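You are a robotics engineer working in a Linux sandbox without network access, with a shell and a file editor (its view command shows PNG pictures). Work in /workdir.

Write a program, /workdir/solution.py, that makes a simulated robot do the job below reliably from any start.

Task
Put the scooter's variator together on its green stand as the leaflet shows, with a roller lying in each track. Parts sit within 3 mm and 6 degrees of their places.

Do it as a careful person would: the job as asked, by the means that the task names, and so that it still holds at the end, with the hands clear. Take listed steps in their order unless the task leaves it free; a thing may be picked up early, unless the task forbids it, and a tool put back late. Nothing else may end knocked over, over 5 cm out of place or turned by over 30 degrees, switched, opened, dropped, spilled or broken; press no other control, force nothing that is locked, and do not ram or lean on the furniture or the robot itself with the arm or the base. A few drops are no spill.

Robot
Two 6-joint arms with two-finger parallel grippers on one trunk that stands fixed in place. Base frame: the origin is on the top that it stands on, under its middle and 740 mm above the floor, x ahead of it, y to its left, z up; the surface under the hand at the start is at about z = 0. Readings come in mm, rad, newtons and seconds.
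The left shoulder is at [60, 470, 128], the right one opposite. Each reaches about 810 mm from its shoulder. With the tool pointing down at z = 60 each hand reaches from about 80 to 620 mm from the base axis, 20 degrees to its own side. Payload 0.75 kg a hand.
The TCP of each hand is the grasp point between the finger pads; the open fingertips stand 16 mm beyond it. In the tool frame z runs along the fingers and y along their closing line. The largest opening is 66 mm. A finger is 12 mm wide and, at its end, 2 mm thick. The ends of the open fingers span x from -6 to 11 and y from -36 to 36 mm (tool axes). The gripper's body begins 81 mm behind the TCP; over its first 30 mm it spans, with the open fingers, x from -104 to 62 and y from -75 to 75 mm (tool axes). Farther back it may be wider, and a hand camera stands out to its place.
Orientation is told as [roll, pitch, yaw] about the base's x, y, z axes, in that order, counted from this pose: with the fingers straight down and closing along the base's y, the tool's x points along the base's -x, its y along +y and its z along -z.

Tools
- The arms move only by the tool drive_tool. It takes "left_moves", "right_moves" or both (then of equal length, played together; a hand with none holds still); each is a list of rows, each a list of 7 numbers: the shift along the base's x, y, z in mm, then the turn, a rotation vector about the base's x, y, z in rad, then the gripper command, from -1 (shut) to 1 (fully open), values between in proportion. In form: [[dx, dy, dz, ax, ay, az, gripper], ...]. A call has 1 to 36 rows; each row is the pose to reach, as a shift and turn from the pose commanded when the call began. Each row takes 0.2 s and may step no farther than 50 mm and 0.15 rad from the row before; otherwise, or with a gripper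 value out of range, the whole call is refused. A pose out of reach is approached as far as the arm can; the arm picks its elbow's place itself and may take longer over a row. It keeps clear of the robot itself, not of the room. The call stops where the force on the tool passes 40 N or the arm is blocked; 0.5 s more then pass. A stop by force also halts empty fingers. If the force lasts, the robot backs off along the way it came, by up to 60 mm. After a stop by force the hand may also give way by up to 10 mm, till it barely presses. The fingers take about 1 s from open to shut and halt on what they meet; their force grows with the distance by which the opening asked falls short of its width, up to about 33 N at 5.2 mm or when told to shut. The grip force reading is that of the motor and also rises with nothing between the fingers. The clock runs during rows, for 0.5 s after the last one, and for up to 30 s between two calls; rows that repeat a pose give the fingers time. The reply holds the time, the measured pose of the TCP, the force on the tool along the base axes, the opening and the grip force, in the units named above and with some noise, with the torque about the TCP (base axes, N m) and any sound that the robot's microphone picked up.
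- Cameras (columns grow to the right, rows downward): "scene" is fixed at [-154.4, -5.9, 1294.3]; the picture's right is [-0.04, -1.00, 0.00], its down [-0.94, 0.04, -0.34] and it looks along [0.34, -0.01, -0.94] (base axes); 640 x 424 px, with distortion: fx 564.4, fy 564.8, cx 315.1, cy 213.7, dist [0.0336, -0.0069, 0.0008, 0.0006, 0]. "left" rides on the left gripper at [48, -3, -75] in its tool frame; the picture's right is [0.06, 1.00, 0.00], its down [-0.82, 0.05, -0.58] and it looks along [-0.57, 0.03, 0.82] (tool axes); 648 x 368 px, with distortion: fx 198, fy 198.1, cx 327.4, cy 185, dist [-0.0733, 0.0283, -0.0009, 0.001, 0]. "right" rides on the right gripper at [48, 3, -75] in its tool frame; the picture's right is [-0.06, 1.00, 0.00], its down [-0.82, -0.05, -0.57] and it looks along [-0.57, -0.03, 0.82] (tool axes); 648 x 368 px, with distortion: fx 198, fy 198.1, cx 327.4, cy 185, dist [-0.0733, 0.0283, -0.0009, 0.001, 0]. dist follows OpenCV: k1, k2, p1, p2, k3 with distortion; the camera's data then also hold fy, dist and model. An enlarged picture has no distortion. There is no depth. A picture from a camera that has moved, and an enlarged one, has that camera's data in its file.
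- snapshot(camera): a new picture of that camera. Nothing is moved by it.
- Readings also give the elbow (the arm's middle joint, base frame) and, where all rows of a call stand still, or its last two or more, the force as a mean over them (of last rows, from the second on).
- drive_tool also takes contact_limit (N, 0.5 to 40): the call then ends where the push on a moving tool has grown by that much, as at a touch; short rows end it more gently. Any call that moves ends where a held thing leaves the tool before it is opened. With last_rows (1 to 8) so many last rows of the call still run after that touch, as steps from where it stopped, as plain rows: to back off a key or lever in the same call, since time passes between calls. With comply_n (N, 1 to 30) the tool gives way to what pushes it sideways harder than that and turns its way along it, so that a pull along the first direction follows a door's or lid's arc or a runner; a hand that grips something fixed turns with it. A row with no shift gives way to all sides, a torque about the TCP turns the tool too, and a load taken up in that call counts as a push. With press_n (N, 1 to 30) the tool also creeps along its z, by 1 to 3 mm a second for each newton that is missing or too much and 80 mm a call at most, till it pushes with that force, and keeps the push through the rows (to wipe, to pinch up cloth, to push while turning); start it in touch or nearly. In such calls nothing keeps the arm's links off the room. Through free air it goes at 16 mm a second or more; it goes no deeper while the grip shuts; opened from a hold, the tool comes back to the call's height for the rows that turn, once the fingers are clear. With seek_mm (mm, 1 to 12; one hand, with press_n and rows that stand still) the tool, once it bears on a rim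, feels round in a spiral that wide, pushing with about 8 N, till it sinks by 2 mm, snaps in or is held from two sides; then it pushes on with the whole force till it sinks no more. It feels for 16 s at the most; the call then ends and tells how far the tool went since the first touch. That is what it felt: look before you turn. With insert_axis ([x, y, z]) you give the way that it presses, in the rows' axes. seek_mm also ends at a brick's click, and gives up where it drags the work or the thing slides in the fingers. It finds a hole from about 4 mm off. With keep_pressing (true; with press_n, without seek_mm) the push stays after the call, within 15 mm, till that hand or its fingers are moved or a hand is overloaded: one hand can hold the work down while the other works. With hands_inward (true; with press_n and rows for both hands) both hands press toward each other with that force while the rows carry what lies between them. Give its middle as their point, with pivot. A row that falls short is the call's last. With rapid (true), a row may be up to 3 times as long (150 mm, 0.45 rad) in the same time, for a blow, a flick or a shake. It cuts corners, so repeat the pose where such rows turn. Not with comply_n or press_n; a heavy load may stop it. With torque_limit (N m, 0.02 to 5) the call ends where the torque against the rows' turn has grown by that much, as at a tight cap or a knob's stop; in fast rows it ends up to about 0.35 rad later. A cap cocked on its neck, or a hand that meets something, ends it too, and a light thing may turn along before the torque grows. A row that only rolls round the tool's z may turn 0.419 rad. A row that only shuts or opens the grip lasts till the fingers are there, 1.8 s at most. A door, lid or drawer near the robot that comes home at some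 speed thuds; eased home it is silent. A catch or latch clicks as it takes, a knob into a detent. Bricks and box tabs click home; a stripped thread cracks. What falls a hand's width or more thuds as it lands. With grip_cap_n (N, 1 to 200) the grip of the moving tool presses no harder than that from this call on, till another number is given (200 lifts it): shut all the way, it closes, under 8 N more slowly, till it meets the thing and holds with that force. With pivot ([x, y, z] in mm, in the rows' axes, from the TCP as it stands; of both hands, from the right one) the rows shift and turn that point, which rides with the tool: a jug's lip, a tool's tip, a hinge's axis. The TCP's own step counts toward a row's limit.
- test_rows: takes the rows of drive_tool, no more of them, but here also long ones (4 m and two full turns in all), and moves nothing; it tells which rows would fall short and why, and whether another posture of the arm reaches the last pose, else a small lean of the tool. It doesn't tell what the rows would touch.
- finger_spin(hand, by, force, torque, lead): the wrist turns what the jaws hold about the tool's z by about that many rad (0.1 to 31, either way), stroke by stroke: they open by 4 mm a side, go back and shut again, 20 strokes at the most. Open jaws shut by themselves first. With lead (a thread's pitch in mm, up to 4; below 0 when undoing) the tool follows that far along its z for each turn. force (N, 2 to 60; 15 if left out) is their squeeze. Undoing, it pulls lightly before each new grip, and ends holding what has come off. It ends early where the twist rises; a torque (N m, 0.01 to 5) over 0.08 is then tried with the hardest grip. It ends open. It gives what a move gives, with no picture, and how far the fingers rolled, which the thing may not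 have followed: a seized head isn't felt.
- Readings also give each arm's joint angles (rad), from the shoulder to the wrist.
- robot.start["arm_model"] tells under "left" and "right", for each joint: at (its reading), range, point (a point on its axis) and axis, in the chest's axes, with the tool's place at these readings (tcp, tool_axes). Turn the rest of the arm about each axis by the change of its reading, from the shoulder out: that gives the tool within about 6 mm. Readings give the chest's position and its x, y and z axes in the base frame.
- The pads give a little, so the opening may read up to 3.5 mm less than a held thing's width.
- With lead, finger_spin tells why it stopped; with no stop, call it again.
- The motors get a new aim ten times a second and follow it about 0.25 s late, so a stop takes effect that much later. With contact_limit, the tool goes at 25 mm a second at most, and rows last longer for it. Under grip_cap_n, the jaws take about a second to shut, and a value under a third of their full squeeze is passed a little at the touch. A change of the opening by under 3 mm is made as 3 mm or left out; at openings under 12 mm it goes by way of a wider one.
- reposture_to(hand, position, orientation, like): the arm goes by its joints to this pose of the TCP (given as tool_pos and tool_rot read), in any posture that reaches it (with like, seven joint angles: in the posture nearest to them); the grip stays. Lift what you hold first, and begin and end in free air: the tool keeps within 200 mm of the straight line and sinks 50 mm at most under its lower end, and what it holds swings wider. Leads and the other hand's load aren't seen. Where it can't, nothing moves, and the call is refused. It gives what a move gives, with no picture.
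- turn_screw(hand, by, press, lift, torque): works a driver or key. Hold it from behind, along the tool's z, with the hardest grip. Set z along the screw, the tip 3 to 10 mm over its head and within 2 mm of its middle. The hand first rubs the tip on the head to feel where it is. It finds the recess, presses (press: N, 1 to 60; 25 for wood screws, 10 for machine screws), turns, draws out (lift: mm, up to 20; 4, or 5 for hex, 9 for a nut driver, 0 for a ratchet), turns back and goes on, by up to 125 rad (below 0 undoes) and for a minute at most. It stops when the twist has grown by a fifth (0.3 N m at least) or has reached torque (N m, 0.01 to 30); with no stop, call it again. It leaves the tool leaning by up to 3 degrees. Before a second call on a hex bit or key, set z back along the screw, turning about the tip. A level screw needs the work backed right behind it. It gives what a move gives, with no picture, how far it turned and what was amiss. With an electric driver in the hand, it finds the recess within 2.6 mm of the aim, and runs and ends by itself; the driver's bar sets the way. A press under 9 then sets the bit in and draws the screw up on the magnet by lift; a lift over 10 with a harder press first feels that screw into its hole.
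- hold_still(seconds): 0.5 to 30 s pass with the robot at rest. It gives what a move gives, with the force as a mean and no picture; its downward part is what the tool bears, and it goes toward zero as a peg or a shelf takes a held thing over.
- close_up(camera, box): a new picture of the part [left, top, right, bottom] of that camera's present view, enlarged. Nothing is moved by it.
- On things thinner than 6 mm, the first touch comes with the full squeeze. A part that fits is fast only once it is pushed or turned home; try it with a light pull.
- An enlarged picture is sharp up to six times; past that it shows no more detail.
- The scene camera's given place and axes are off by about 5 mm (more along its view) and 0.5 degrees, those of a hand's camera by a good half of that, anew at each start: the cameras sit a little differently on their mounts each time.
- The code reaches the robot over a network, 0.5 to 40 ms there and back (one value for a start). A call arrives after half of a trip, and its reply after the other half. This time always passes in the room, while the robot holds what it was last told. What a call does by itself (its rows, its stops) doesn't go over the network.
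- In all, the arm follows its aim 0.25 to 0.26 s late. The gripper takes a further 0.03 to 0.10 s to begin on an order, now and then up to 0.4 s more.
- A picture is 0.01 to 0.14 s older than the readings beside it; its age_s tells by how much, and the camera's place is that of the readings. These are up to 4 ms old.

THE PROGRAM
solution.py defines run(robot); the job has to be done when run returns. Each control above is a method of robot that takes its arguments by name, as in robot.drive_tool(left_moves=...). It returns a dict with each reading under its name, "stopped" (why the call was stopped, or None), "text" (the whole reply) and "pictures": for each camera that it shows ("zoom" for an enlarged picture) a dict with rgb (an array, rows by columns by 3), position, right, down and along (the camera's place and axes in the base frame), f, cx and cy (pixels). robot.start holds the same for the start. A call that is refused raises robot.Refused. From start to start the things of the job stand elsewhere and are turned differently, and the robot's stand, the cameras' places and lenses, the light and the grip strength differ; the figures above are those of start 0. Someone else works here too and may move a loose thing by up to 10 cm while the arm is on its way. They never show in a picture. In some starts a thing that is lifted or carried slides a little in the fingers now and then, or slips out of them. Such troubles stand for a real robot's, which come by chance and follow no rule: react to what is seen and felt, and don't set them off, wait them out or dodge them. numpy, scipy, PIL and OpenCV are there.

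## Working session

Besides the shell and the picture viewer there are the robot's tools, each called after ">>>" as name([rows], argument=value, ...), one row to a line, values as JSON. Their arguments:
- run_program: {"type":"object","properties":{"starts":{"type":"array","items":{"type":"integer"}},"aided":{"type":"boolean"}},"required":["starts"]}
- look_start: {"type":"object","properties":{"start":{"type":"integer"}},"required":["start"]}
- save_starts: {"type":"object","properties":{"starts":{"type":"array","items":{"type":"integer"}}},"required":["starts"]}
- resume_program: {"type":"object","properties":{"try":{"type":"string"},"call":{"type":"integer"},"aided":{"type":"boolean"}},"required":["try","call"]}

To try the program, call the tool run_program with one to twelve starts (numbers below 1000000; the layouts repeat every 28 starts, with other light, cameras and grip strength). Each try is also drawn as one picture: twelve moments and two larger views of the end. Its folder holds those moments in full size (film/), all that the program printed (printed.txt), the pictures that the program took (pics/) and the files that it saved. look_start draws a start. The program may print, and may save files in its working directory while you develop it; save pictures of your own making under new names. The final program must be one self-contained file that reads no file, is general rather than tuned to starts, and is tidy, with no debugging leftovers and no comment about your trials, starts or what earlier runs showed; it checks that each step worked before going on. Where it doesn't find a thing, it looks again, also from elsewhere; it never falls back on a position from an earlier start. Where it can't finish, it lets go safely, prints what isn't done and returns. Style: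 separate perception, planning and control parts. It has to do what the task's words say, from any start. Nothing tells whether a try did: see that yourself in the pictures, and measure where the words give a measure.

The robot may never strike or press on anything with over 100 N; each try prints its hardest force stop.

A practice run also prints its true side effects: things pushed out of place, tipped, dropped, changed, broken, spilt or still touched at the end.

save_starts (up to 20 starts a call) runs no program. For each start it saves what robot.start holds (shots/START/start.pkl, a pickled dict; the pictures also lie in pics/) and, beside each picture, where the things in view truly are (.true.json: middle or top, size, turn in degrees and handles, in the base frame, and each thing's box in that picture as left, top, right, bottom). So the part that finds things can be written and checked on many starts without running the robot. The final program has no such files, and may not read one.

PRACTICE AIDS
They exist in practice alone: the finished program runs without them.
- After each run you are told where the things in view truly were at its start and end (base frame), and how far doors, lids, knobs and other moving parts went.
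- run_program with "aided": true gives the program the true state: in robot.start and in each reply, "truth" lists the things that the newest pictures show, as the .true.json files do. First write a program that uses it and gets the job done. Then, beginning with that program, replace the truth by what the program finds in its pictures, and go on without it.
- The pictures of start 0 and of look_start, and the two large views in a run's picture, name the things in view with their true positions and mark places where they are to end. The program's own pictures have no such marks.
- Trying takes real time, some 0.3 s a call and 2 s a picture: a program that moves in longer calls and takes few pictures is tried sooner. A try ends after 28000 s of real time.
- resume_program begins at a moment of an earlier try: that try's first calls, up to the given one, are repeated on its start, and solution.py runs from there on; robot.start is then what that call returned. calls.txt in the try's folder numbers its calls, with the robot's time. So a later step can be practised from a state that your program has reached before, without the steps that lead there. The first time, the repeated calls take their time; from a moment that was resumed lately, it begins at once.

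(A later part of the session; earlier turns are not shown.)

```bash
cd /workdir; cat src/c_vision.py src/d_finders.py
```

```text
# ----------------------------------------------------------------------------------------------
# Perception: fitting a known shape to the edges in a picture
# ----------------------------------------------------------------------------------------------

class View:
    """A picture with its lens, the camera's `pose`, and the `covers` (camera frame) that hide things."""

    def __init__(self, picture):
        self.rgb = np.asarray(picture['rgb'])
        self.f = np.array([picture['f'], picture.get('fy', picture['f'])], float)
        self.centre = np.array([picture['cx'], picture['cy']], float)
        self.dist = np.array(picture.get('dist', np.zeros(5)), float)
        axes = np.array([picture[k] for k in ('right', 'down', 'along')]).T
        self.pose = pose(orthonormal(axes), picture['position'])
        self.size = np.array(self.rgb.shape[1::-1])
        self.smooth = cv2.GaussianBlur(np.sqrt(self.rgb.astype(np.float32) + 8) * 16, (0, 0), 0.8)
        self.maps, self.covers = {}, []

    def project(self, points):
        points = np.asarray(points, float)
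        x, y = np.moveaxis(points[..., :2] / np.maximum(points[..., 2:], 1e-3), -1, 0)
        k1, k2, p1, p2, _ = self.dist
        r2 = x * x + y * y
        gain = 1 + k1 * r2 + k2 * r2 * r2
        return np.stack([x * gain + 2 * p1 * x * y + p2 * (r2 + 2 * x * x),
                         y * gain + p1 * (r2 + 2 * y * y) + 2 * p2 * x * y], -1) * self.f + self.centre

    def rays(self, pixels):
        matrix = np.array([[self.f[0], 0, self.centre[0]], [0, self.f[1], self.centre[1]], [0, 0, 1]])
        flat = cv2.undistortPoints(np.array(pixels, float).reshape(-1, 1, 2), matrix, self.dist)[:, 0]
        return unit(np.c_[flat, np.ones(len(flat))])

    def pixels_of(self, points):
        return self.project(apply(inv(self.pose), points))

    def points_at(self, pixels, height):
        """Where the rays through these pixels meet a level plane."""
        rays = self.rays(pixels) @ self.pose[:3, :3].T
        return self.pose[:3, 3] + rays * ((height - self.pose[2, 3]) / np.minimum(rays[:, 2], -1e-3))[:, None]

    def inside(self, pixels, margin=3):
        return np.all((pixels >= margin) & (pixels <= self.size - 1 - margin), axis=-1)

    def sample(self, pixels, image=None):
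        grid = np.asarray(pixels, np.float32)
        flat = grid.reshape(len(grid), -1, 2)
        image = self.smooth if image is None else image
        values = cv2.remap(image, flat, None, cv2.INTER_LINEAR, borderMode=cv2.BORDER_REPLICATE)
        return values.reshape(grid.shape[:-1] + image.shape[2:])

    def direction_maps(self, step):
        """How clearly an edge of each of eight directions runs near each cell of a coarser grid."""
        if step not in self.maps:
            dx, dy = (cv2.Sobel(self.smooth, cv2.CV_32F, *d) / 8 for d in ((1, 0), (0, 1)))
            xx, yy, xy = (dx * dx).sum(2), (dy * dy).sum(2), (dx * dy).sum(2)
            strength = np.clip((np.sqrt(xx + yy) - 1.2) / 5, 0, 1)
            norm = np.hypot(xx - yy, 2 * xy) + 1e-6
            self.maps[step] = []
            for angle in np.arange(8) * np.pi / 4:
                agreement = np.maximum(((xx - yy) * np.cos(angle) + 2 * xy * np.sin(angle)) / norm, 0) ** 2
                spread = cv2.dilate((strength * agreement).astype(np.float32), np.ones((step | 1,) * 2, np.uint8))
                self.maps[step].append(cv2.GaussianBlur(spread, (0, 0), step / 2)[::step, ::step])
        return self.maps[step]


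def hidden(points, bodies, slack=0.35):
    """Which points (camera frame) lie behind any of the (mesh, pose) bodies."""
    result = np.zeros(len(points), bool)
    distance = np.linalg.norm(points, axis=1)
    rays = points / distance[:, None]
    for mesh, place in bodies:
        along = rays @ place[:3, 3]
        near = np.nonzero(~result & (place[:3, 3] @ place[:3, 3] - along ** 2 < mesh.radius ** 2))[0]
        if not len(near):
            continue
        a, b, c = apply(place, mesh.vertices)[mesh.faces].transpose(1, 0, 2)
        normals = mesh.normals @ place[:3, :3].T
        offset = np.einsum('ij,ij->i', normals, a)
        a, b, c, normals, offset = (v[offset < 0] for v in (a, b, c, normals, offset))
        within = np.ones((len(near), len(a)), bool)
        for p, q in ((a, b), (b, c), (c, a)):
            within &= rays[near].astype(np.float32) @ unit(np.cross(p, q)).T.astype(np.float32) <= 1e-6
        i, j = np.nonzero(within)
        i = near[i]
        depth = offset[j] / np.minimum(np.einsum('ij,ij->i', rays[i], normals[j]), -1e-9)
        result[i[(depth > 0) & (depth < distance[i] - slack)]] = True
    return result


def edge_samples(view, mesh, place, covers=(), count=400, outline_only=False):
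    """Points on the mesh's visible edges and the edges' directions there, in the mesh's frame."""
    vertices = apply(place, mesh.vertices)
    facing = np.einsum('ij,ij->i', mesh.normals @ place[:3, :3].T, vertices[mesh.faces[:, 0]]) < 0
    first, second = facing[mesh.pairs.T]
    wanted = (first != second) | (mesh.sharp & first & (not outline_only))
    edges = mesh.edges[wanted & np.all(vertices[mesh.edges, 2] > 5, axis=1)]
    lengths = np.linalg.norm(np.diff(unit(vertices[edges]), axis=1)[:, 0], axis=1) * view.f[0]
    total = np.cumsum(lengths)
    if not len(total):
        return np.zeros((0, 3)), np.zeros((0, 3))
    marks = np.arange(1, total[-1], max(2., total[-1] / (3 * count)))
    k = np.searchsorted(total, marks)
    a, b = mesh.vertices[edges[k].T]
    points = b + (a - b) * ((total[k] - marks) / np.maximum(lengths[k], 1e-9))[:, None]
    seen = apply(place, points)
    keep = np.nonzero(view.inside(view.project(seen)))[0]
    keep = keep[~hidden(seen[keep], [*covers, (mesh, place)])]
    return points[keep], unit(b - a)[keep]


def image_normals(view, place, points, tangents):
    pixels = view.project(apply(place, points))
    along = unit(view.project(apply(place, points + 0.05 * tangents)) - pixels)
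    return pixels, along[:, ::-1] * [1, -1]


def nearest_edges(view, pixels, normals, reach, full=8.):
    """For each sample the offset along its normal to the likeliest edge, and that edge's weight."""
    line = pixels[:, None] + np.arange(-reach - 2, reach + 3)[:, None] * normals[:, None]
    along = (normals[:, ::-1] * [1, -1])[:, None]
    colours = sum(view.sample(line + t * along) for t in (-2, 0, 2)) / 3
    change = np.linalg.norm(colours[:, 2:] - colours[:, :-2], axis=2) / 2
    left, middle, right = change[:, :-2], change[:, 1:-1], change[:, 2:]
    peak = (middle > left) & (middle >= right) & (middle > 1.6)
    fraction = 0.5 * (left - right) / np.minimum(left - 2 * middle + right, -1e-6)
    offsets = np.arange(-reach, reach + 1) + np.clip(fraction, -0.5, 0.5)
    weights = np.minimum(middle * peak / full, 1)
    best = np.arange(len(pixels)), np.argmax(weights * np.exp(-2 * (offsets / reach) ** 2), axis=1)
    return offsets[best], weights[best]


def search_shift(view, mesh, place, radius, covers=(), step=3, centre=(0, 0, 0), samples=None):
    """Swings the pose about the camera, by up to `radius` pixels, to where its edges fit best."""
    points, tangents = samples or edge_samples(view, mesh, place, covers, 120)
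    if len(points) < 12:
        return place, 0.
    pixels, normals = image_normals(view, place, points, tangents)
    maps, n = view.direction_maps(step), int(radius // step)
    bins = np.round(np.arctan2(normals[:, 1], normals[:, 0]) * 8 / np.pi).astype(int) % 8
    total = np.zeros((2 * n + 1, 2 * n + 1), np.float32)
    height, width = maps[0].shape
    for (x, y), b in zip(np.round(pixels / step).astype(int).tolist(), bins):
        x0, x1, y0, y1 = max(x - n, 0), min(x + n + 1, width), max(y - n, 0), min(y + n + 1, height)
        if x0 < x1 and y0 < y1:
            total[y0 - y + n:y1 - y + n, x0 - x + n:x1 - x + n] += maps[b][y0:y1, x0:x1]
    y, x = np.unravel_index(total.argmax(), total.shape)
    middle = apply(place, centre)
    aim = view.rays([view.project(middle) + np.array([x - n, y - n]) * step])[0]
    return pose(swing(middle, aim)) @ place, float(total.max()) / len(points)


Fit = namedtuple('Fit', 'pose score count')


def fit_shape(view, mesh, place, spread, covers=(), reaches=(8, 6, 5, 4, 3, 3), expected=None,
              count=400, outline_only=False):
    """Refines a pose (camera frame) on the picture's edges.

    `spread` is the covariance of the step (turn, shift; own frame) from the `expected` pose.
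    The score is the share of the shape's visible edges that the picture confirms.
    """
    expected = place if expected is None else expected
    prior = np.linalg.inv(spread)
    full = 20. if outline_only else 8.
    for k, reach in enumerate(reaches):
        if k % 3 == 0:
            points, tangents = edge_samples(view, mesh, place, covers, count, outline_only)
            if len(points) < 12:
                return Fit(place, 0., len(points))
        pixels, normals = image_normals(view, place, points, tangents)
        offsets, weights = nearest_edges(view, pixels, normals, reach, full)
        slope = np.stack([np.sum((view.project(apply(place, points + 1e-3 * e)) - pixels) * normals, 1)
                          for e in np.eye(3)], 1) / 1e-3
        jacobian = np.c_[np.cross(points, slope), slope]
        pull = prior @ pose_step(inv(expected) @ place)
        step = np.zeros(6)
        for _ in range(3):
            weighted = jacobian.T * weights / (1 + ((offsets - jacobian @ step) / (0.3 * reach)) ** 2)
            step = np.linalg.solve(weighted @ jacobian + prior, weighted @ offsets - pull)
        place = place @ step_pose(step)
    agreement = np.exp(-0.5 * ((offsets - jacobian @ step) / 0.8) ** 2)
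    return Fit(place, float(np.mean(np.minimum(2.5 * weights, 1) * agreement)), len(points))


def spread_of(turn_degrees, shift_mm, axes=np.eye(3)):
    """A covariance for `fit_shape` from deviations along the given axes (columns, own frame)."""
    sigma = np.r_[np.radians(turn_degrees) * np.ones(3), shift_mm * np.ones(3)]
    both = np.kron(np.eye(2), axes)
    return both @ np.diag(sigma ** 2) @ both.T
# ----------------------------------------------------------------------------------------------
# Perception: finding the fingers, the pulley and the parts. Poses are in the frame of `view.pose`.
# ----------------------------------------------------------------------------------------------

def match(view, mesh, place, spread, search=0., others=(), centre=(0, 0, 0), **options):
    """Fits a shape that is expected at `place`, first looking for it up to `search` mm around."""
    to_camera = inv(view.pose)
    covers = view.covers + [(shape, to_camera @ at) for shape, at in others]
    start = expected = to_camera @ place
    if search:
        radius = search * view.f[0] / max(apply(expected, centre)[2], 20)
        start, _ = search_shift(view, mesh, expected, radius, covers, centre=centre)
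        start = pose(expected[:3, :3], apply(start, centre) - expected[:3, :3] @ centre)
    fit = fit_shape(view, mesh, start, spread, covers, expected=expected, **options)
    return fit._replace(pose=view.pose @ fit.pose)


def find_fingers(view, expected, width):
    """The hand's pose in the camera's frame, from the outline of the open fingers."""
    mesh = finger_mesh(width)
    fits = []
    for depth in np.arange(-9, 10, 3):
        start = shift(z=depth) @ expected
        samples = edge_samples(view, mesh, start, count=100, outline_only=True)
        start, _ = search_shift(view, mesh, start, 0.1 * view.f[0], samples=samples)
        fits.append(fit_shape(view, mesh, pose(expected[:3, :3], start[:3, 3]), spread_of(0.3, 5), expected=expected,
                              reaches=(16, 12, 8, 6, 4, 4, 3, 3, 3), outline_only=True))
    return max(fits, key=lambda fit: fit.score)


def find_stand(view, base):
    """The middle of the greenest patch of the stand's size on the work top."""
    cell = 4.
    xs, ys = np.meshgrid(np.arange(120, 480, cell), np.arange(-400, 400, cell), indexing='ij')
    grid = apply(base, np.stack([xs, ys, np.full_like(xs, 19)], -1))
    pixels = view.pixels_of(grid)
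    red, green, blue = np.moveaxis(np.log(view.sample(pixels)), -1, 0)
    greenness = np.clip(green - (red + blue) / 2, 0, 0.25) * view.inside(pixels)
    radius = np.hypot(*np.mgrid[-20:21, -20:21]) * cell
    ring = (((radius > 50) & (radius < 75)) - 1.5 * (radius < 35)).astype(np.float32)
    response = cv2.filter2D(greenness.astype(np.float32), -1, ring, borderType=cv2.BORDER_CONSTANT)
    return grid[np.unravel_index(response.argmax(), response.shape)] * [1, 1, 0]


def find_pulley(view, place, turns=(0,)):
    """The pulley's pose, looked for round a rough place and at each of these turns."""
    centre, to_camera = np.array([0, 0, 50.]), inv(view.pose)
    radius = 35 * view.f[0] / apply(to_camera @ place, centre)[2]
    found = sorted((search_shift(view, PULLEY, to_camera @ place @ pose(rot_z(turn)), radius, view.covers, 5, centre)
                    for turn in turns), key=lambda pair: -pair[1])
    fits = [fit_shape(view, PULLEY, start, spread_of(6, 20), view.covers, (14, 10, 8, 6, 5, 4, 3, 3, 3))
            for start, _ in found[:5]]
    best = max(fits, key=lambda fit: fit.score)
    return best._replace(pose=view.pose @ best.pose)


def is_pulley(fit):
    return fit.score > 0.45 and fit.count > 120


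def find_leaflet(view):
    """The pose of the middle of the leaflet's foot, from the step in brightness along its rim; None if unclear."""
    half, up = LEAFLET_WIDTH / 2, unit(np.array([1, 0, LEAFLET_SLOPE]))
    rim = [(Y * y, up, -X) for y in np.linspace(-half + 8, half - 8, 24)]
    rim += [(Y * half * side + up * s, -side * Y, side * Y) for side in (-1, 1) for s in np.linspace(8, 150, 10)]
    probes = np.array([[point + 4 * inward, point + 4 * outward] for point, inward, outward in rim])
    shifts = np.array(list(product(range(150, 240, 3), range(-100, 101, 3), [0])))
    whiteness, best = np.log(view.rgb[..., 2] + np.float32(8)), (3., None)
    for turn in np.radians(np.arange(-8, 8.1, 1.6)):
        pixels = view.pixels_of(probes @ rot_z(turn).T + shifts[:, None, None])
        values = view.sample(pixels, whiteness)
        scores = np.sum(np.clip(values[..., 0] - values[..., 1], -0.6, 0.6) * view.inside(pixels).all(-1), axis=1)
        if scores.max() > best[0]:
            best = scores.max(), pose(rot_z(turn), shifts[scores.argmax()])
    return best[1]


def likeness(kind, colours):
    """How much each colour stands out in the way that this kind of part does."""
    red, green, blue = np.moveaxis(np.log(colours + np.float32(8)), -1, 0)
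    if kind in ('slide', 'plate'):
        return -(red + green) / 2
    return {'roller': red - green, 'collar': green - blue, 'boss': 1.5 * blue - 0.5 * red}[kind]


def find_spots(view, kind, middle, radius, least=0.12):
    """Places round a point where a small patch has the colour of this kind of part, the clearest first."""
    cell, length, blur, height = {'plate': (4, 29, 4, 20), 'boss': (1, 51, 4, 30)}.get(kind, (1, 35, 3, 14))
    steps = np.arange(-radius, radius + 1, cell)
    grid = np.stack(np.meshgrid(middle[0] + steps, middle[1] + steps, [height], indexing='ij'), -1)[:, :, 0]
    pixels = view.pixels_of(grid)
    colours = cv2.GaussianBlur(view.rgb.astype(np.float32), (0, 0), 0.7)
    value = likeness(kind, view.sample(pixels, colours))
    value[~view.inside(pixels)] = np.median(likeness(kind, colours))
    background = np.full_like(value, -np.inf)
    for angle in np.arange(12) * np.pi / 12:
        ends = [np.round(length // 2 * (1 + s * np.array([np.cos(angle), np.sin(angle)]))).astype(int) for s in (-1, 1)]
        line = cv2.line(np.zeros((length, length), np.uint8), *(end.tolist() for end in ends), 1)
        background = np.maximum(background, cv2.morphologyEx(value, cv2.MORPH_OPEN, line))
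    response = cv2.GaussianBlur(value - background, (0, 0), blur)
    peaks = (response >= cv2.dilate(response, np.ones((21, 21), np.uint8))) & (response > least)
    spots = grid[peaks][np.argsort(-response[peaks])]
    return spots[~hidden(apply(inv(view.pose), spots), view.covers)]


def colour_fit(view, kind, place, covers):
    """How well the part's colour fills its shape and ends at its outline, up to 1; 0 if it is not that part's."""
    mesh, seen = MESHES[kind], inv(view.pose) @ place
    distance, steps = np.linalg.norm(seen[:3, 3]), np.linspace(-1, 1, 35) * (mesh.radius + 4)
    grid = np.stack(np.meshgrid(steps, steps, [distance]), -1).reshape(-1, 3) @ swing(Z, seen[:3, 3]).T
    pixels = view.project(grid)
    on = hidden(3 * grid, [(mesh, seen)])
    near, around = (cv2.dilate(on.reshape(35, 35).astype(np.uint8), np.ones((n, n), np.uint8)).ravel() for n in (3, 7))
    framed = view.inside(pixels) & ~hidden(grid, view.covers)
    if framed[on].mean() < 0.8:
        return 0.
    shown = framed & ~hidden(grid * (1 - 5 / distance), covers)
    if shown[on].mean() < (0.7 if kind == 'boss' else 0.25):
        return 0.
    on, off = on & shown, (around > near) & framed
    red, green, blue = np.log(view.sample(pixels, view.rgb) + 8.).T
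    if kind == 'boss':
        return 0.8 * (np.percentile(blue[on], 93) > np.median(blue[off]) and np.percentile((red - blue)[on], 10) < 0.3)
    orange = np.mean((red - green > 0.9 * (green - blue))[on]) > 0.25
    if kind in ('roller', 'collar') and orange != (kind == 'roller'):
        return 0.
    value = red - blue if kind in ('roller', 'collar') else -(red + green) / 2
    inner, outer = np.median(value[on]), np.median(value[off])
    level = (inner + outer) / 2
    return float(np.mean(value[on] > level) - np.mean(value[off] > level)) if inner - outer > 0.17 else 0.


def recognise(view, kind, spot, scene, known=None):
    """The part of this kind that rests near a spot (or still has about its `known` pose), or None."""
    mesh, others, to_camera, eye = MESHES[kind], scene.bodies(), inv(view.pose), view.pose[:3, 3]
    covers = view.covers + [(shape, to_camera @ at) for shape, at in others]
    scale = view.f[0] / np.linalg.norm(spot - eye)
    radius = {'roller': 9, 'slide': 9, 'collar': 14}.get(kind, 22) * scale
    reaches = [max(round(mm * scale), 3) for mm in (2.5, 2, 1.5, 1.2, 0.9, 0.6, 0.4, 0, 0)]

    def at_height(point, height):
        return eye + (point - eye) * (height - eye[2]) / (point[2] - eye[2])

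    def located(place):
        found, quality = search_shift(view, mesh, to_camera @ place, radius, covers, max(round(scale), 3))
        return quality, pose(place[:3, :3], at_height((view.pose @ found)[:3, 3], place[2, 3]))

    def refined(place, tilt=1., sink=0.6):
        spread = spread_of([tilt, tilt, 15], [8, 8, sink], place[:3, :3].T)
        return match(view, mesh, place, spread, others=others, reaches=reaches)

    def bevel_evidence(fit):
        expected_up = Z if known is None else known[:3, 2]
        return (fit.score - 0.4) * fit.count * (1 + 0.1 * fit.pose[:3, 2] @ (Z + expected_up))
    guesses = []
    for (matrix, lift, span), floor in product(RESTS[kind], scene.floors_near(spot, 25)):
        for yaw in np.radians(np.arange(0, span, {'slide': 20, 'roller': 15}.get(kind, 10))):
            quality, place = located(pose(rot_z(yaw) @ matrix, at_height(spot, floor + lift)))
            if floor in scene.floors_near(place[:3, 3], 7):
                guesses.append((quality, place))
    guesses = sorted(guesses, key=lambda guess: -guess[0])[:20 if kind == 'slide' else 8]
    fits = [refined(place) for _, place in guesses + ([] if known is None else [located(known)])]
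    rated = []
    for fit in sorted(fits, key=lambda fit: (0.35 - fit.score) * np.sqrt(fit.count))[:4]:
        if kind == 'slide':
            fit = max(fit, refined(fit.pose @ UPSIDE_DOWN), key=bevel_evidence)
        leaning = refined(fit.pose, 8, 2) if fit.score > 0.3 else fit
        fit = leaning if leaning.score > fit.score + 0.06 else fit
        colour = colour_fit(view, kind, fit.pose, covers) if fit.score > 0.45 else 0
        rated.append(((fit.score - 0.35) * np.sqrt(fit.count) * colour, colour, fit))
    _, colour, fit = max(rated, key=lambda entry: entry[0], default=(0, 0, None))
    return Part(kind, fit.pose) if is_part(colour, fit) else None


def is_part(colour, fit):
    return colour > 0.5 and fit.score + 0.5 * colour > 0.95


def find_held(view, kind, hand, expected, others):
    """The pose in the hand of a part that the fingers hold about as expected, or None."""
    axes = expected[:3, :3].T
    starts = [turned(expected, rot(Y * turn)) for turn in ((0,) if kind == 'roller' else (0, -0.15, 0.15))]
    fits = [match(view, MESHES[kind], hand @ start, spread_of([1.5, 6, 3], [3, 0.6, 1.5], axes), search, others,
                  reaches=(14, 10, 8, 6, 5, 4, 3, 3, 3)) for start in starts for search in (0, 6)]
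    best = max(fits, key=lambda fit: fit.score * np.sqrt(fit.count))
    return inv(hand) @ best.pose if best.score > 0.4 else None


def lies_in(seat, place, distance, degrees):
    """Whether a part's pose is this near to that of its seat."""
    error = inv(seat.pose) @ place
    keyed = seat.kind in ('slide', 'plate')
    turn = np.linalg.norm(rotvec(error)) if keyed else np.arccos(min(abs(error[2, 2]), 1))
    return np.linalg.norm(error[:3, 3]) < distance and turn < np.radians(degrees)


def is_seated(view, seat, others):
    """Whether a part is seen to lie in this seat."""
    spread = spread_of(2, [2, 2, 1.5], seat.pose[:3, :3].T)
    fit = max((match(view, MESHES[seat.kind], seat.pose, spread, search, others) for search in (0, 3)),
              key=lambda fit: fit.score)
    return fit.score > 0.4 and lies_in(seat, fit.pose, 2.5, 5.5)


def find_stuck(view, seat, others):
    """The part that has stuck, high or askew, on its way into this seat; or None."""
    leans = [np.zeros(3)] + [0.25 * way for way in (X, -X, Y, -Y)]
    starts = [turned(shift(z=height) @ seat.pose, rot(lean)) for height in np.linspace(2, seat.entry, 5) for lean in leans]
    fit = max((match(view, MESHES[seat.kind], start, spread_of(8, 3), 4, others, reaches=(14, 10, 8, 6, 5, 4, 3, 3, 3))
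               for start in starts), key=lambda fit: (fit.score - 0.35) * np.sqrt(fit.count))
    covers = view.covers + [(shape, inv(view.pose) @ at) for shape, at in others]
    return Part(seat.kind, fit.pose) if is_part(colour_fit(view, seat.kind, fit.pose, covers), fit) else None
```

```bash
cd /workdir; cat src/e_chain.py src/f_calibration.py src/g_terrain.py src/h_plans.py
```

```text
# ----------------------------------------------------------------------------------------------
# Kinematics
# ----------------------------------------------------------------------------------------------

SIDES = ('right', 'left')
JOINTS = [0, 1, 3, 4, 5, 6]
DOWN = np.diag([-1., 1., -1.])


def read_pose(reply, side):
    matrix = Rotation.from_euler('xyz', reply[side + '_tool_rot']).as_matrix() @ DOWN
    return pose(matrix, reply[side + '_tool_pos'])


class Chain:
    """One arm's six joints, from the robot's own model of them."""

    def __init__(self, start, side):
        model = start['arm_model'][side]
        chest = shift(*start['chest position'])
        self.side = side
        self.at, self.limits = np.array(model['at'])[JOINTS], np.array(model['range'])[JOINTS]
        self.points, self.axes = apply(chest, model['point'])[JOINTS], unit(np.array(model['axis'])[JOINTS])
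        self.tool = chest @ pose(orthonormal(np.transpose(model['tool_axes'])), model['tcp'])
        self.wrist = inv(self.tool) @ np.r_[self.points[4], 1]
        self.crosses = np.array([np.cross(np.eye(3), axis) for axis in self.axes])

    def frames(self, q):
        """The tool's pose, and a point on each joint's axis with that axis."""
        angles = (q - self.at)[:, None, None]
        turns = np.eye(3) + np.sin(angles) * self.crosses + (1 - np.cos(angles)) * self.crosses @ self.crosses
        matrix, origin, points, axes = np.eye(3), np.zeros(3), np.empty((6, 3)), np.empty((6, 3))
        for j, turn in enumerate(turns):
            points[j], axes[j] = matrix @ self.points[j] + origin, matrix @ self.axes[j]
            matrix = matrix @ turn
            origin = points[j] - matrix @ self.points[j]
        return pose(matrix, origin) @ self.tool, points, axes

    def forward(self, q):
        return self.frames(q)[0]

    def jacobian(self, q, offset=np.eye(4)):
        """The pose `offset` on the tool, and how it turns (first three rows) and shifts with each joint."""
        tool, points, axes = self.frames(q)
        place = tool @ offset
        return place, np.r_[axes.T, np.cross(axes, place[:3, 3] - points).T]

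    def solve(self, goal, q):
        """The joints for a tool pose, in the posture of q; None where there are none."""
        for _ in range(30):
            place, jacobian = self.jacobian(q)
            step = np.linalg.solve(jacobian, np.r_[rotvec(goal @ inv(place)), goal[:3, 3] - place[:3, 3]])
            size = np.abs(step).max()
            q = q + step * min(1, 0.5 / max(size, 1e-9))
            if size < 1e-4:
                return q
        return None

    def upright_posture(self, goal):
        """The joints for a tool pose with the elbow up, the wrist bent and all well within their ranges; else None."""
        wrist = goal @ self.wrist
        offset = wrist[:3] - self.points[1]
        upper, fore = np.linalg.norm(np.diff(self.points[[1, 2, 4]], axis=0), axis=1)
        if not 0.3 < np.linalg.norm(offset) / (upper + fore) < 0.975:
            return None
        azimuth = heading(offset)
        q = self.solve(goal, np.array([azimuth, 0.3, 1.3, 0, 1.5, wrap(azimuth - heading(goal[:, 1]) + np.pi / 2)]))
        if q is None:
            return None
        q = wrap(q)
        return q if q[4] > 0.1 and np.all((q > self.limits[:, 0] + 0.12) & (q < self.limits[:, 1] - 0.12)) else None

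    def joints_of(self, reply):
        """The joint readings, sharpened by the finer reading of the tool's place."""
        q = np.array(reply[self.side + '_joint angles'])[JOINTS]
        read, (place, jacobian) = read_pose(reply, self.side), self.jacobian(q)
        weighted = jacobian.T * np.repeat([1 / 0.0007 ** 2, 1 / 0.12 ** 2], 3)
        error = np.r_[rotvec(read @ inv(place)), read[:3, 3] - place[:3, 3]]
        return q + np.linalg.solve(weighted @ jacobian + np.eye(6) / 0.0006 ** 2, weighted @ error)


class Calibration:
    """How the arms truly stand in the pulley's frame, worked out from sightings of the pulley.

    The unknowns are a correction of the robot's place and, for each arm, the offsets of its joint
    readings and a correction of its camera's mount.
    """

    DEVIATIONS = np.r_[0.002, 0.002, 0.05, 15, 15, 2,
                       [0.02, 0.01, 0.01, 0.05, 0.02, 0.04, 0.005, 0.005, 0.005, 2.5, 2.5, 2.5] * 2]
    NOISE = np.repeat([0.0025, 0.35], 3)
    MIDDLE = np.array([0, 0, 55.])

    def __init__(self, start):
        self.chains = {side: Chain(start, side) for side in SIDES}
        self.told_mounts = {side: inv(chain.forward(chain.joints_of(start))) @ View(start['pictures'][side]).pose
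                            for side, chain in self.chains.items()}
        self.rough_base, self.sightings = np.eye(4), []
        self.adopt(np.zeros(30))

    @staticmethod
    def columns(side):
        return np.arange(12) + 6 + 12 * SIDES.index(side)

    def adopt(self, errors):
        self.errors, self.base = errors, step_pose(errors[:6]) @ self.rough_base
        self.offsets = {side: errors[self.columns(side)[:6]] for side in SIDES}
        self.mounts = {side: self.told_mounts[side] @ step_pose(errors[self.columns(side)[6:]]) for side in SIDES}

    def camera(self, side, q):
        return self.base @ self.chains[side].forward(q + self.offsets[side]) @ self.mounts[side]

    def misfit(self, side, q, camera):
        """How far a sighting lies from the model, and how the unknowns would change that."""
        base = self.base
        tool, points, axes = self.chains[side].frames(q + self.offsets[side])
        expected = base @ tool @ self.mounts[side]
        error = camera @ inv(expected)

        def turns(about, through):
            return np.r_[about.T, np.cross(about, self.MIDDLE - through).T]

        def shifts(along):
            return np.r_[np.zeros((3, 3)), along]
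        jacobian = np.zeros((6, 30))
        jacobian[:, :6] = np.c_[turns(np.eye(3), np.zeros(3)), shifts(np.eye(3))]
        jacobian[:, self.columns(side)] = np.c_[turns(axes @ base[:3, :3].T, apply(base, points)),
                                                turns(expected[:3, :3].T, expected[:3, 3]),
                                                shifts(expected[:3, :3])]
        residual = np.r_[rotvec(error), apply(error, self.MIDDLE) - self.MIDDLE]
        return residual / self.NOISE, jacobian / self.NOISE[:, None]

    def add(self, side, q, camera):
        """Takes in that the camera truly stood at this pose when the joints read q."""
        if not self.sightings:
            moved = camera @ inv(self.camera(side, q))
            self.rough_base = pose(rot_z(heading(moved[:, 0])), moved[:3, 3] * [1, 1, 0])
            self.adopt(self.errors)
        self.sightings.append((side, q, camera))
        for k in range(3):
            normal, pull = np.diag(self.DEVIATIONS ** -2.), -self.errors / self.DEVIATIONS ** 2
            for sighting in self.sightings:
                residual, jacobian = self.misfit(*sighting)
                weight = 1 / (1 + residual @ residual / 30) if k else 1
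                normal, pull = normal + weight * jacobian.T @ jacobian, pull + weight * jacobian.T @ residual
            self.adopt(self.errors + np.linalg.solve(normal, pull))
# ----------------------------------------------------------------------------------------------
# Planning: the room that the hand needs and the room that there is
# ----------------------------------------------------------------------------------------------

ROOMS = np.array([2, 5, 10])


def hand_points(opening):
    """Points on the hand, in its own frame, and for each the index of the room that it needs."""
    points = [[x, side * (opening / 2 + y), -back]
              for back in (0, 3, 6, 10, 14, 19, 25, 32, 40, 49, 59, 70, 81) for side in (-1, 1)
              for x in np.linspace(-5 - 0.367 * back, 5 + 0.226 * back, 5) for y in (0.1 * back, 1.5 + 0.366 * back)]
    for backs, xs, ys in (((92, 127), (-25, 25), (-75, 75)), ((86, 125), (35, 62), (-24, 24)),
                          ((104, 145), (-107, -45), (-32, 32)), ((150, 220), (-40, 40), (-40, 40))):
        points += [[x, y, -back] for back in backs for x in np.linspace(*xs, 4) for y in np.linspace(*ys, 9)]
    points = np.array(points)
    return points, np.digitize(-points[:, 2], [22, 75])


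class Terrain:
    """A map of how high things stand, one cell a millimetre, widened by each of the ROOMS."""

    CORNER, SIZE = np.array([-480, -640]), (860, 1440)

    def __init__(self, base, scene, without=None):
        cells = np.moveaxis(np.indices(self.SIZE, np.float32), 0, -1) + self.CORNER.astype(np.float32)

        def distance(point):
            return np.hypot(cells[..., 0] - point[0], cells[..., 1] - point[1])
        height = (BOARD_TOP * on_board(cells)).astype(np.float32)
        for mesh, place in [(RAILS, np.eye(4)), *scene.bodies(without)]:
            height = np.maximum(height, self.tops(mesh, place))
        foot, half = (shift(165), 280) if scene.leaflet is None else (scene.leaflet, LEAFLET_WIDTH / 2 + 3)
        behind, beside = np.moveaxis((cells - foot[:2, 3]) @ foot[:2, :2], -1, 0)
        card = LEAFLET_SLOPE * (behind + 3) * (np.abs(beside) < half)
        to_mast = distance(base[:3, 3])
        mast = np.select([to_mast < 22, to_mast < 40, to_mast < 50], [2000, 115, 50])
        feet = [np.select([r < 70, r < 125], [200, 30]) for r in (distance(apply(base, [60, y, 0])) for y in (-470, 470))]
        self.height = np.max([height, card, mast, *feet], axis=0).astype(np.float32)
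        self.widened = np.array([cv2.dilate(self.height, cv2.getStructuringElement(cv2.MORPH_ELLIPSE, (2 * r + 1,) * 2))
                                 for r in ROOMS])

    def tops(self, mesh, place):
        corners = apply(place, mesh.vertices)[mesh.faces[mesh.normals @ place[2, :3] > 0.02]]
        height = np.zeros(self.SIZE, np.float32)
        for face in corners[np.argsort(corners[..., 2].max(1))]:
            cv2.fillConvexPoly(height, np.round(face[:, :2] - self.CORNER).astype(np.int32)[:, ::-1].copy(),
                               float(face[:, 2].max()))
        return height

    def cell(self, points):
        return tuple(np.clip(np.round(points[..., :2] - self.CORNER).astype(int), 0, np.array(self.SIZE) - 1).T)

    def headroom(self, points, rooms):
        """By how much the lowest of these points clears what is under and beside it."""
        return np.min(points[:, 2] - self.widened[(rooms, *self.cell(points))] - 0.7 * ROOMS[rooms])

    def level_floor(self, point, radius):
        """The floor's height if it is flat and bare this far round a point, else None."""
        i, j = self.cell(point)
        patch = self.height[i - radius:i + radius + 1, j - radius:j + radius + 1]
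        return float(patch.max()) if patch.size and np.ptp(patch) < 0.1 and patch.max() < BOARD_TOP + 1 else None
# ----------------------------------------------------------------------------------------------
# Planning: grasps, places to set a part down, and ways. Poses are the hand's, in the pulley's frame.
# ----------------------------------------------------------------------------------------------

HOVER = 24.

# A plan takes a part by `grasp` and carries it to `hover`, over a free `spot` or else over the seat.
Grasp = namedtuple('Grasp', 'hand width opening lean cost')
Plan = namedtuple('Plan', 'arm grasp hover spot')


def hand_axes(yaw, lean):
    """The hand pointing down, leaned so that its tips point along the yaw."""
    return rot_z(yaw) @ rot(-Y * lean) @ DOWN


def raised(place, by):
    return shift(z=by) @ place


def turns_left(kind, axes):
    """How many quarter turns a part lacks of lying as it will in the pulley."""
    upward = axes[2, 2]
    if kind == 'roller':
        return int(abs(upward) > 0.7)
    return int(abs(upward) < 0.7) + 2 * int(upward < -0.7 and kind in ('slide', 'plate'))


def stance(part):
    """Axes of the part as it lies: z up, and x along its own z unless that stands upright."""
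    axes = part.pose[:3, :3]
    along = axes[:, 0 if abs(axes[2, 2]) > 0.7 else 2]
    if part.kind == 'slide' or abs(axes[2, 2]) > 0.7:
        k = np.argmax(np.abs(axes[2]))
        up = axes[:, k] * np.sign(axes[2, k])
    else:
        up = unit(Z - along * along[2])
    return np.c_[along, np.cross(up, along), up]


def grasps(part, for_seat):
    """The ways to take a part: those fit for seating it, or else all that hold it safely."""
    kind, frame, mesh = part.kind, stance(part), MESHES[part.kind]
    standing = abs(part.pose[2, 2]) > 0.7
    yaws = range(0, 360, 15 if standing and kind != 'slide' else 90)
    leans = (0, 10, -10, 20, -20, 30, -30, 40, -40, 45, -45, 50, -50)
    depths = {'collar': (1,), 'plate': (2.3,), 'slide': (1.5, -1.5)}.get(kind, (3.5, 1))
    if for_seat:
        yaws = {'roller': (90, 270), 'slide': (0, 180)}.get(kind, yaws)
        leans = leans if kind == 'roller' else (0,)
        depths = {'boss': (-2.5,), 'roller': (-3,), 'slide': (-1,)}.get(kind, depths)
    anchors = [apply(part.pose, Z * 6.5 * (kind == 'plate'))]
    if kind == 'boss':
        anchors = [part.pose[:3, 3] + way * 9 for way in ([frame[:, 2]] if standing else [frame[:, 0], -frame[:, 0]])]
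    for yaw, lean in product(np.radians(yaws), np.radians(leans)):
        axes = frame @ hand_axes(yaw, lean)
        width = 22.9 if kind == 'plate' else np.ptp(mesh.vertices @ (part.pose[:3, :3].T @ axes[:, 1]))
        safe_depths = depths if kind == 'slide' or abs(lean) > 0.5 else depths[:1]
        flat_faces = kind == 'slide' or abs(axes[:, 1] @ part.pose[:3, 2]) > 0.7
        play = (0, 3.5, -3.5, 6.5, -6.5) if not for_seat and (flat_faces or not standing) else (0,)
        for anchor, depth, aside, spare in product(anchors if width < 30 else [], safe_depths, play, (11, 6)):
            cost = (abs(lean) + 0.5 * (spare < 8) + 0.3 * (kind == 'slide' and width > 11.6)
                    + 0.2 * depths.index(depth) + 0.1 * abs(aside))
            tips = anchor + depth * axes[:, 2] + aside * np.cross(axes[:, 1], frame[:, 2])
            yield Grasp(pose(axes, tips), width, width + spare, lean, cost)


def seatings(seat, held):
    """The poses of the hand that put a part, held in it at this pose, in its seat."""
    if seat.kind == 'roller':
        both = [hand_axes(heading(seat.pose[:, 0]) + flip, 0) for flip in (0, np.pi)]
        return [pose(axes, seat.pose[:3, 3] - axes @ held[:3, 3]) for axes in both]
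    if held[2, 2] > 0:
        held = held @ UPSIDE_DOWN
    spins = np.radians(range(0, 360, {'slide': 360, 'plate': 120}.get(seat.kind, 30)))
    return [seat.pose @ pose(rot_z(spin)) @ inv(held) for spin in spins]


def strain(arm, hand):
    """How awkward a pose is to work at and to lift from; None if it is out of reach or the wrist too straight."""
    q, lifted = arm.joints_for(hand), arm.joints_for(raised(hand, HOVER + 15))
    if q is None or lifted is None or min(q[4], lifted[4]) < 0.4:
        return None
    return 0.04 * q[5] ** 2 + 0.1 * q[3] ** 2 + max(0.7 - q[4], 0) + 0.05 * np.abs(q - arm.q).sum()


class Planner:
    """Plans the next move of one part among the others; after `failures` with it, in other ways."""

    def __init__(self, arms, terrain, part, failures=0):
        self.arms, self.terrain, self.part, self.failures = arms, terrain, part, failures
        self.shapes, self.spots = {}, {}
        lowest = apply(part.pose, MESHES[part.kind].vertices)[:, 2].min()
        self.sunk = np.clip(min(terrain.height[terrain.cell(part.pose[:3, 3])], BOARD_TOP) - lowest, 0, 9)

    def has_room(self, hand, opening):
        key = round(opening)
        if key not in self.shapes:
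            self.shapes[key] = hand_points(key)
        points, rooms = self.shapes[key]
        return self.terrain.headroom(apply(hand, points), rooms) > 0

    def reachable_grasps(self, arm, for_seat):
        rated = [(strain(arm, grasp.hand), grasp) for grasp in grasps(self.part, for_seat)
                 if self.has_room(raised(grasp.hand, self.sunk), grasp.opening)]
        whims = np.random.default_rng(self.failures).uniform(0, 0.5 * self.failures, len(rated))
        return sorted((grasp._replace(cost=grasp.cost + cost + whim) for (cost, grasp), whim in zip(rated, whims)
                       if cost is not None), key=lambda grasp: grasp.cost)

    def plans(self, seat):
        """Plans that bring the part nearer to its seat, the best first."""
        lacking = turns_left(self.part.kind, self.part.pose)
        direct = () if lacking else islice(self.seating_plans(seat), 10)
        if self.failures < 2:
            yield from direct
        options = [(arm, grasp) for arm in self.arms for grasp in self.reachable_grasps(arm, False)]
        for turning, handy in ((True, True), (True, False), (False, True)) if lacking else ((False, True),):
            rated = [(grasp.cost + (grasp.lean - turn) ** 2 * turning + grasp.lean ** 2 * turning
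                      + 0.15 * self.arms.index(arm), turn, arm, grasp)
                     for arm, grasp in options for turn in ((-np.pi / 2, np.pi / 2) if turning else (0,))
                     if not turning or self.helps(grasp, turn, lacking)]
            for _, turn, arm, grasp in sorted(rated, key=lambda entry: entry[0]):
                spots = [spot for spot in self.free_spots(arm, handy)
                         if turning or np.linalg.norm(spot - self.part.pose[:3, 3]) > 50]
                end = self.set_down(arm, inv(grasp.hand) @ self.part.pose, grasp.lean - turn, grasp.opening, spots)
                if end:
                    yield Plan(arm, grasp, raised(end[0], 10), end[1])
        yield from direct

    def seating_plans(self, seat):
        arm, clear = self.arms[0], SHAFT_TOP + 12 - apply(seat.pose, MESHES[seat.kind].vertices)[:, 2].min()
        for grasp in self.reachable_grasps(arm, True):
            rated = [(strain(arm, raised(hand, seat.entry)), hand)
                     for hand in seatings(seat, inv(grasp.hand) @ self.part.pose)]
            rated = [entry for entry in rated if entry[0] is not None]
            if rated:
                yield Plan(arm, grasp, raised(min(rated, key=lambda entry: entry[0])[1], clear), None)

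    def helps(self, grasp, turn, lacking):
        """Whether this quarter turn about the closing line sets the part more nearly right, fingers on top."""
        after = pose(hand_axes(0, grasp.lean - turn)) @ inv(grasp.hand) @ self.part.pose
        return (abs(grasp.lean - turn) < 0.9 and turns_left(self.part.kind, after) < lacking
                and (self.part.kind != 'boss' or after[2, 3] < 0))

    def free_spots(self, arm, handy):
        """Bare places that this arm reaches, and the seating arm too if they are to be `handy`."""
        if (arm, handy) not in self.spots:
            shoulders = [a.shoulder() for a in ((arm, self.arms[0]) if handy else (arm,))]
            rated = []
            for x, y in product(range(130, 460, 12), range(-330, 330, 12)):
                spot = apply(arm.calibration.base, [x, y, 0])
                farthest = max(np.linalg.norm((spot - shoulder)[:2]) for shoulder in shoulders)
                floor = self.terrain.level_floor(spot, RADII[self.part.kind] + 8) if farthest < 560 else None
                if floor is not None:
                    crowded = sum(self.terrain.level_floor(spot, radius) is None for radius in (28, 36, 44))
                    cost = max(farthest - 500, 0) + 15 * crowded + 0.15 * np.linalg.norm(spot) + max(200 - x, 0)
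                    rated.append((cost, np.r_[spot[:2], floor]))
            self.spots[arm, handy] = [spot for _, spot in sorted(rated, key=lambda entry: entry[0])][:60]
        return self.spots[arm, handy]

    def trouble_ahead(self, place):
        """How awkward the seating arm will find it to stand the part up, if it is left lying on its side like this."""
        if abs(place[2, 2]) > 0.7 or self.part.kind == 'roller':
            return 0
        tops = [place[:3, 2]] if self.part.kind == 'slide' else [place[:3, 2], -place[:3, 2]]
        hands = [pose(hand_axes(heading(-way * top), way * 0.75), place[:3, 3]) for top in tops for way in (1, -1)]
        return min(filter(None, (strain(self.arms[0], hand) for hand in hands if self.has_room(raised(hand, 4), 23))), default=9)

    def set_down(self, arm, held, lean, opening, spots, drop=0.):
        """The hand's pose that sets the part down with this lean and the free spot for it, or None."""
        rated = []
        for spot in spots:
            for yaw in heading(spot - arm.shoulder()) + np.radians(range(0, 360, 30)):
                hand = resting(self.part.kind, held, hand_axes(yaw, lean), spot + drop * Z)
                cost = strain(arm, hand) if self.has_room(hand, opening) else None
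                if cost is not None:
                    rated.append((cost + self.trouble_ahead(hand @ held), hand, spot))
            if any(cost < 9 for cost, *_ in rated):
                break
        return min(rated, key=lambda entry: entry[0])[1:] if rated else None


def resting(kind, held, axes, spot):
    """The hand's pose, with about these axes, in which the held part rests squarely on a spot."""
    axes = swing(stance(Part(kind, pose(axes) @ held))[:, 2], Z) @ axes
    part = pose(axes) @ held
    lowest = apply(part, MESHES[kind].vertices)[:, 2].min()
    return pose(axes, spot - np.r_[part[:2, 3], lowest])


def route(arm, terrain, start, goal, opening, load=()):
    """Poses to pass on the way to a goal so that the hand and its load stay clear; None if there are none."""
    points = np.vstack([hand_points(opening)[0]] + [apply(part.pose, MESHES[part.kind].vertices[::3]) for part in load])

    def at_least(place, height):
        return raised(place, max(height - place[2, 3], 0))

    def is_clear(way):
        joints = [arm.joints_for(place) for place in way]
        if any(q is None for q in joints):
            return False
        path = np.array([joints[0]] + [q for a, b in zip(joints, joints[1:]) for q in arm.line(a, b)])
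        hands = [arm.hand(a + (b - a) * t) for a, b in zip(path, path[1:]) for t in (0.3, 0.7, 1)]
        return all(terrain.headroom(apply(hand, points), len(ROOMS) - 1) > 4 for hand in hands)
    heights = sorted(product((0, 55, 75, 105, 140, 180), repeat=2), key=lambda pair: sum(pair) + abs(pair[0] - pair[1]) / 3)
    for vias in ([], [pose(end[:3, :3], arm.hub()) for end in (start, goal)]):
        tried = set()
        for pair in heights:
            first, last = at_least(start, pair[0]), at_least(goal, pair[1])
            if (first[2, 3], last[2, 3]) not in tried and is_clear([first, *vias, last]):
                return [first] * int(first[2, 3] > start[2, 3]) + [*vias, last] + [goal] * int(last[2, 3] > goal[2, 3])
            tried.add((first[2, 3], last[2, 3]))
    return None


def vantage(arm, target, distance, yaw, slant, off=10):
    """The hand's pose whose camera sees a target from this far and this slant, `off` degrees beside its tips' way."""
    yaw, slant, off = np.radians([yaw, slant, off])
    axes = hand_axes(yaw, slant - off)
    camera = np.asarray(target) - distance * hand_axes(yaw, slant)[:, 2]
    return pose(axes, camera - axes @ inv(arm.hand_in_camera)[:3, 3])
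```

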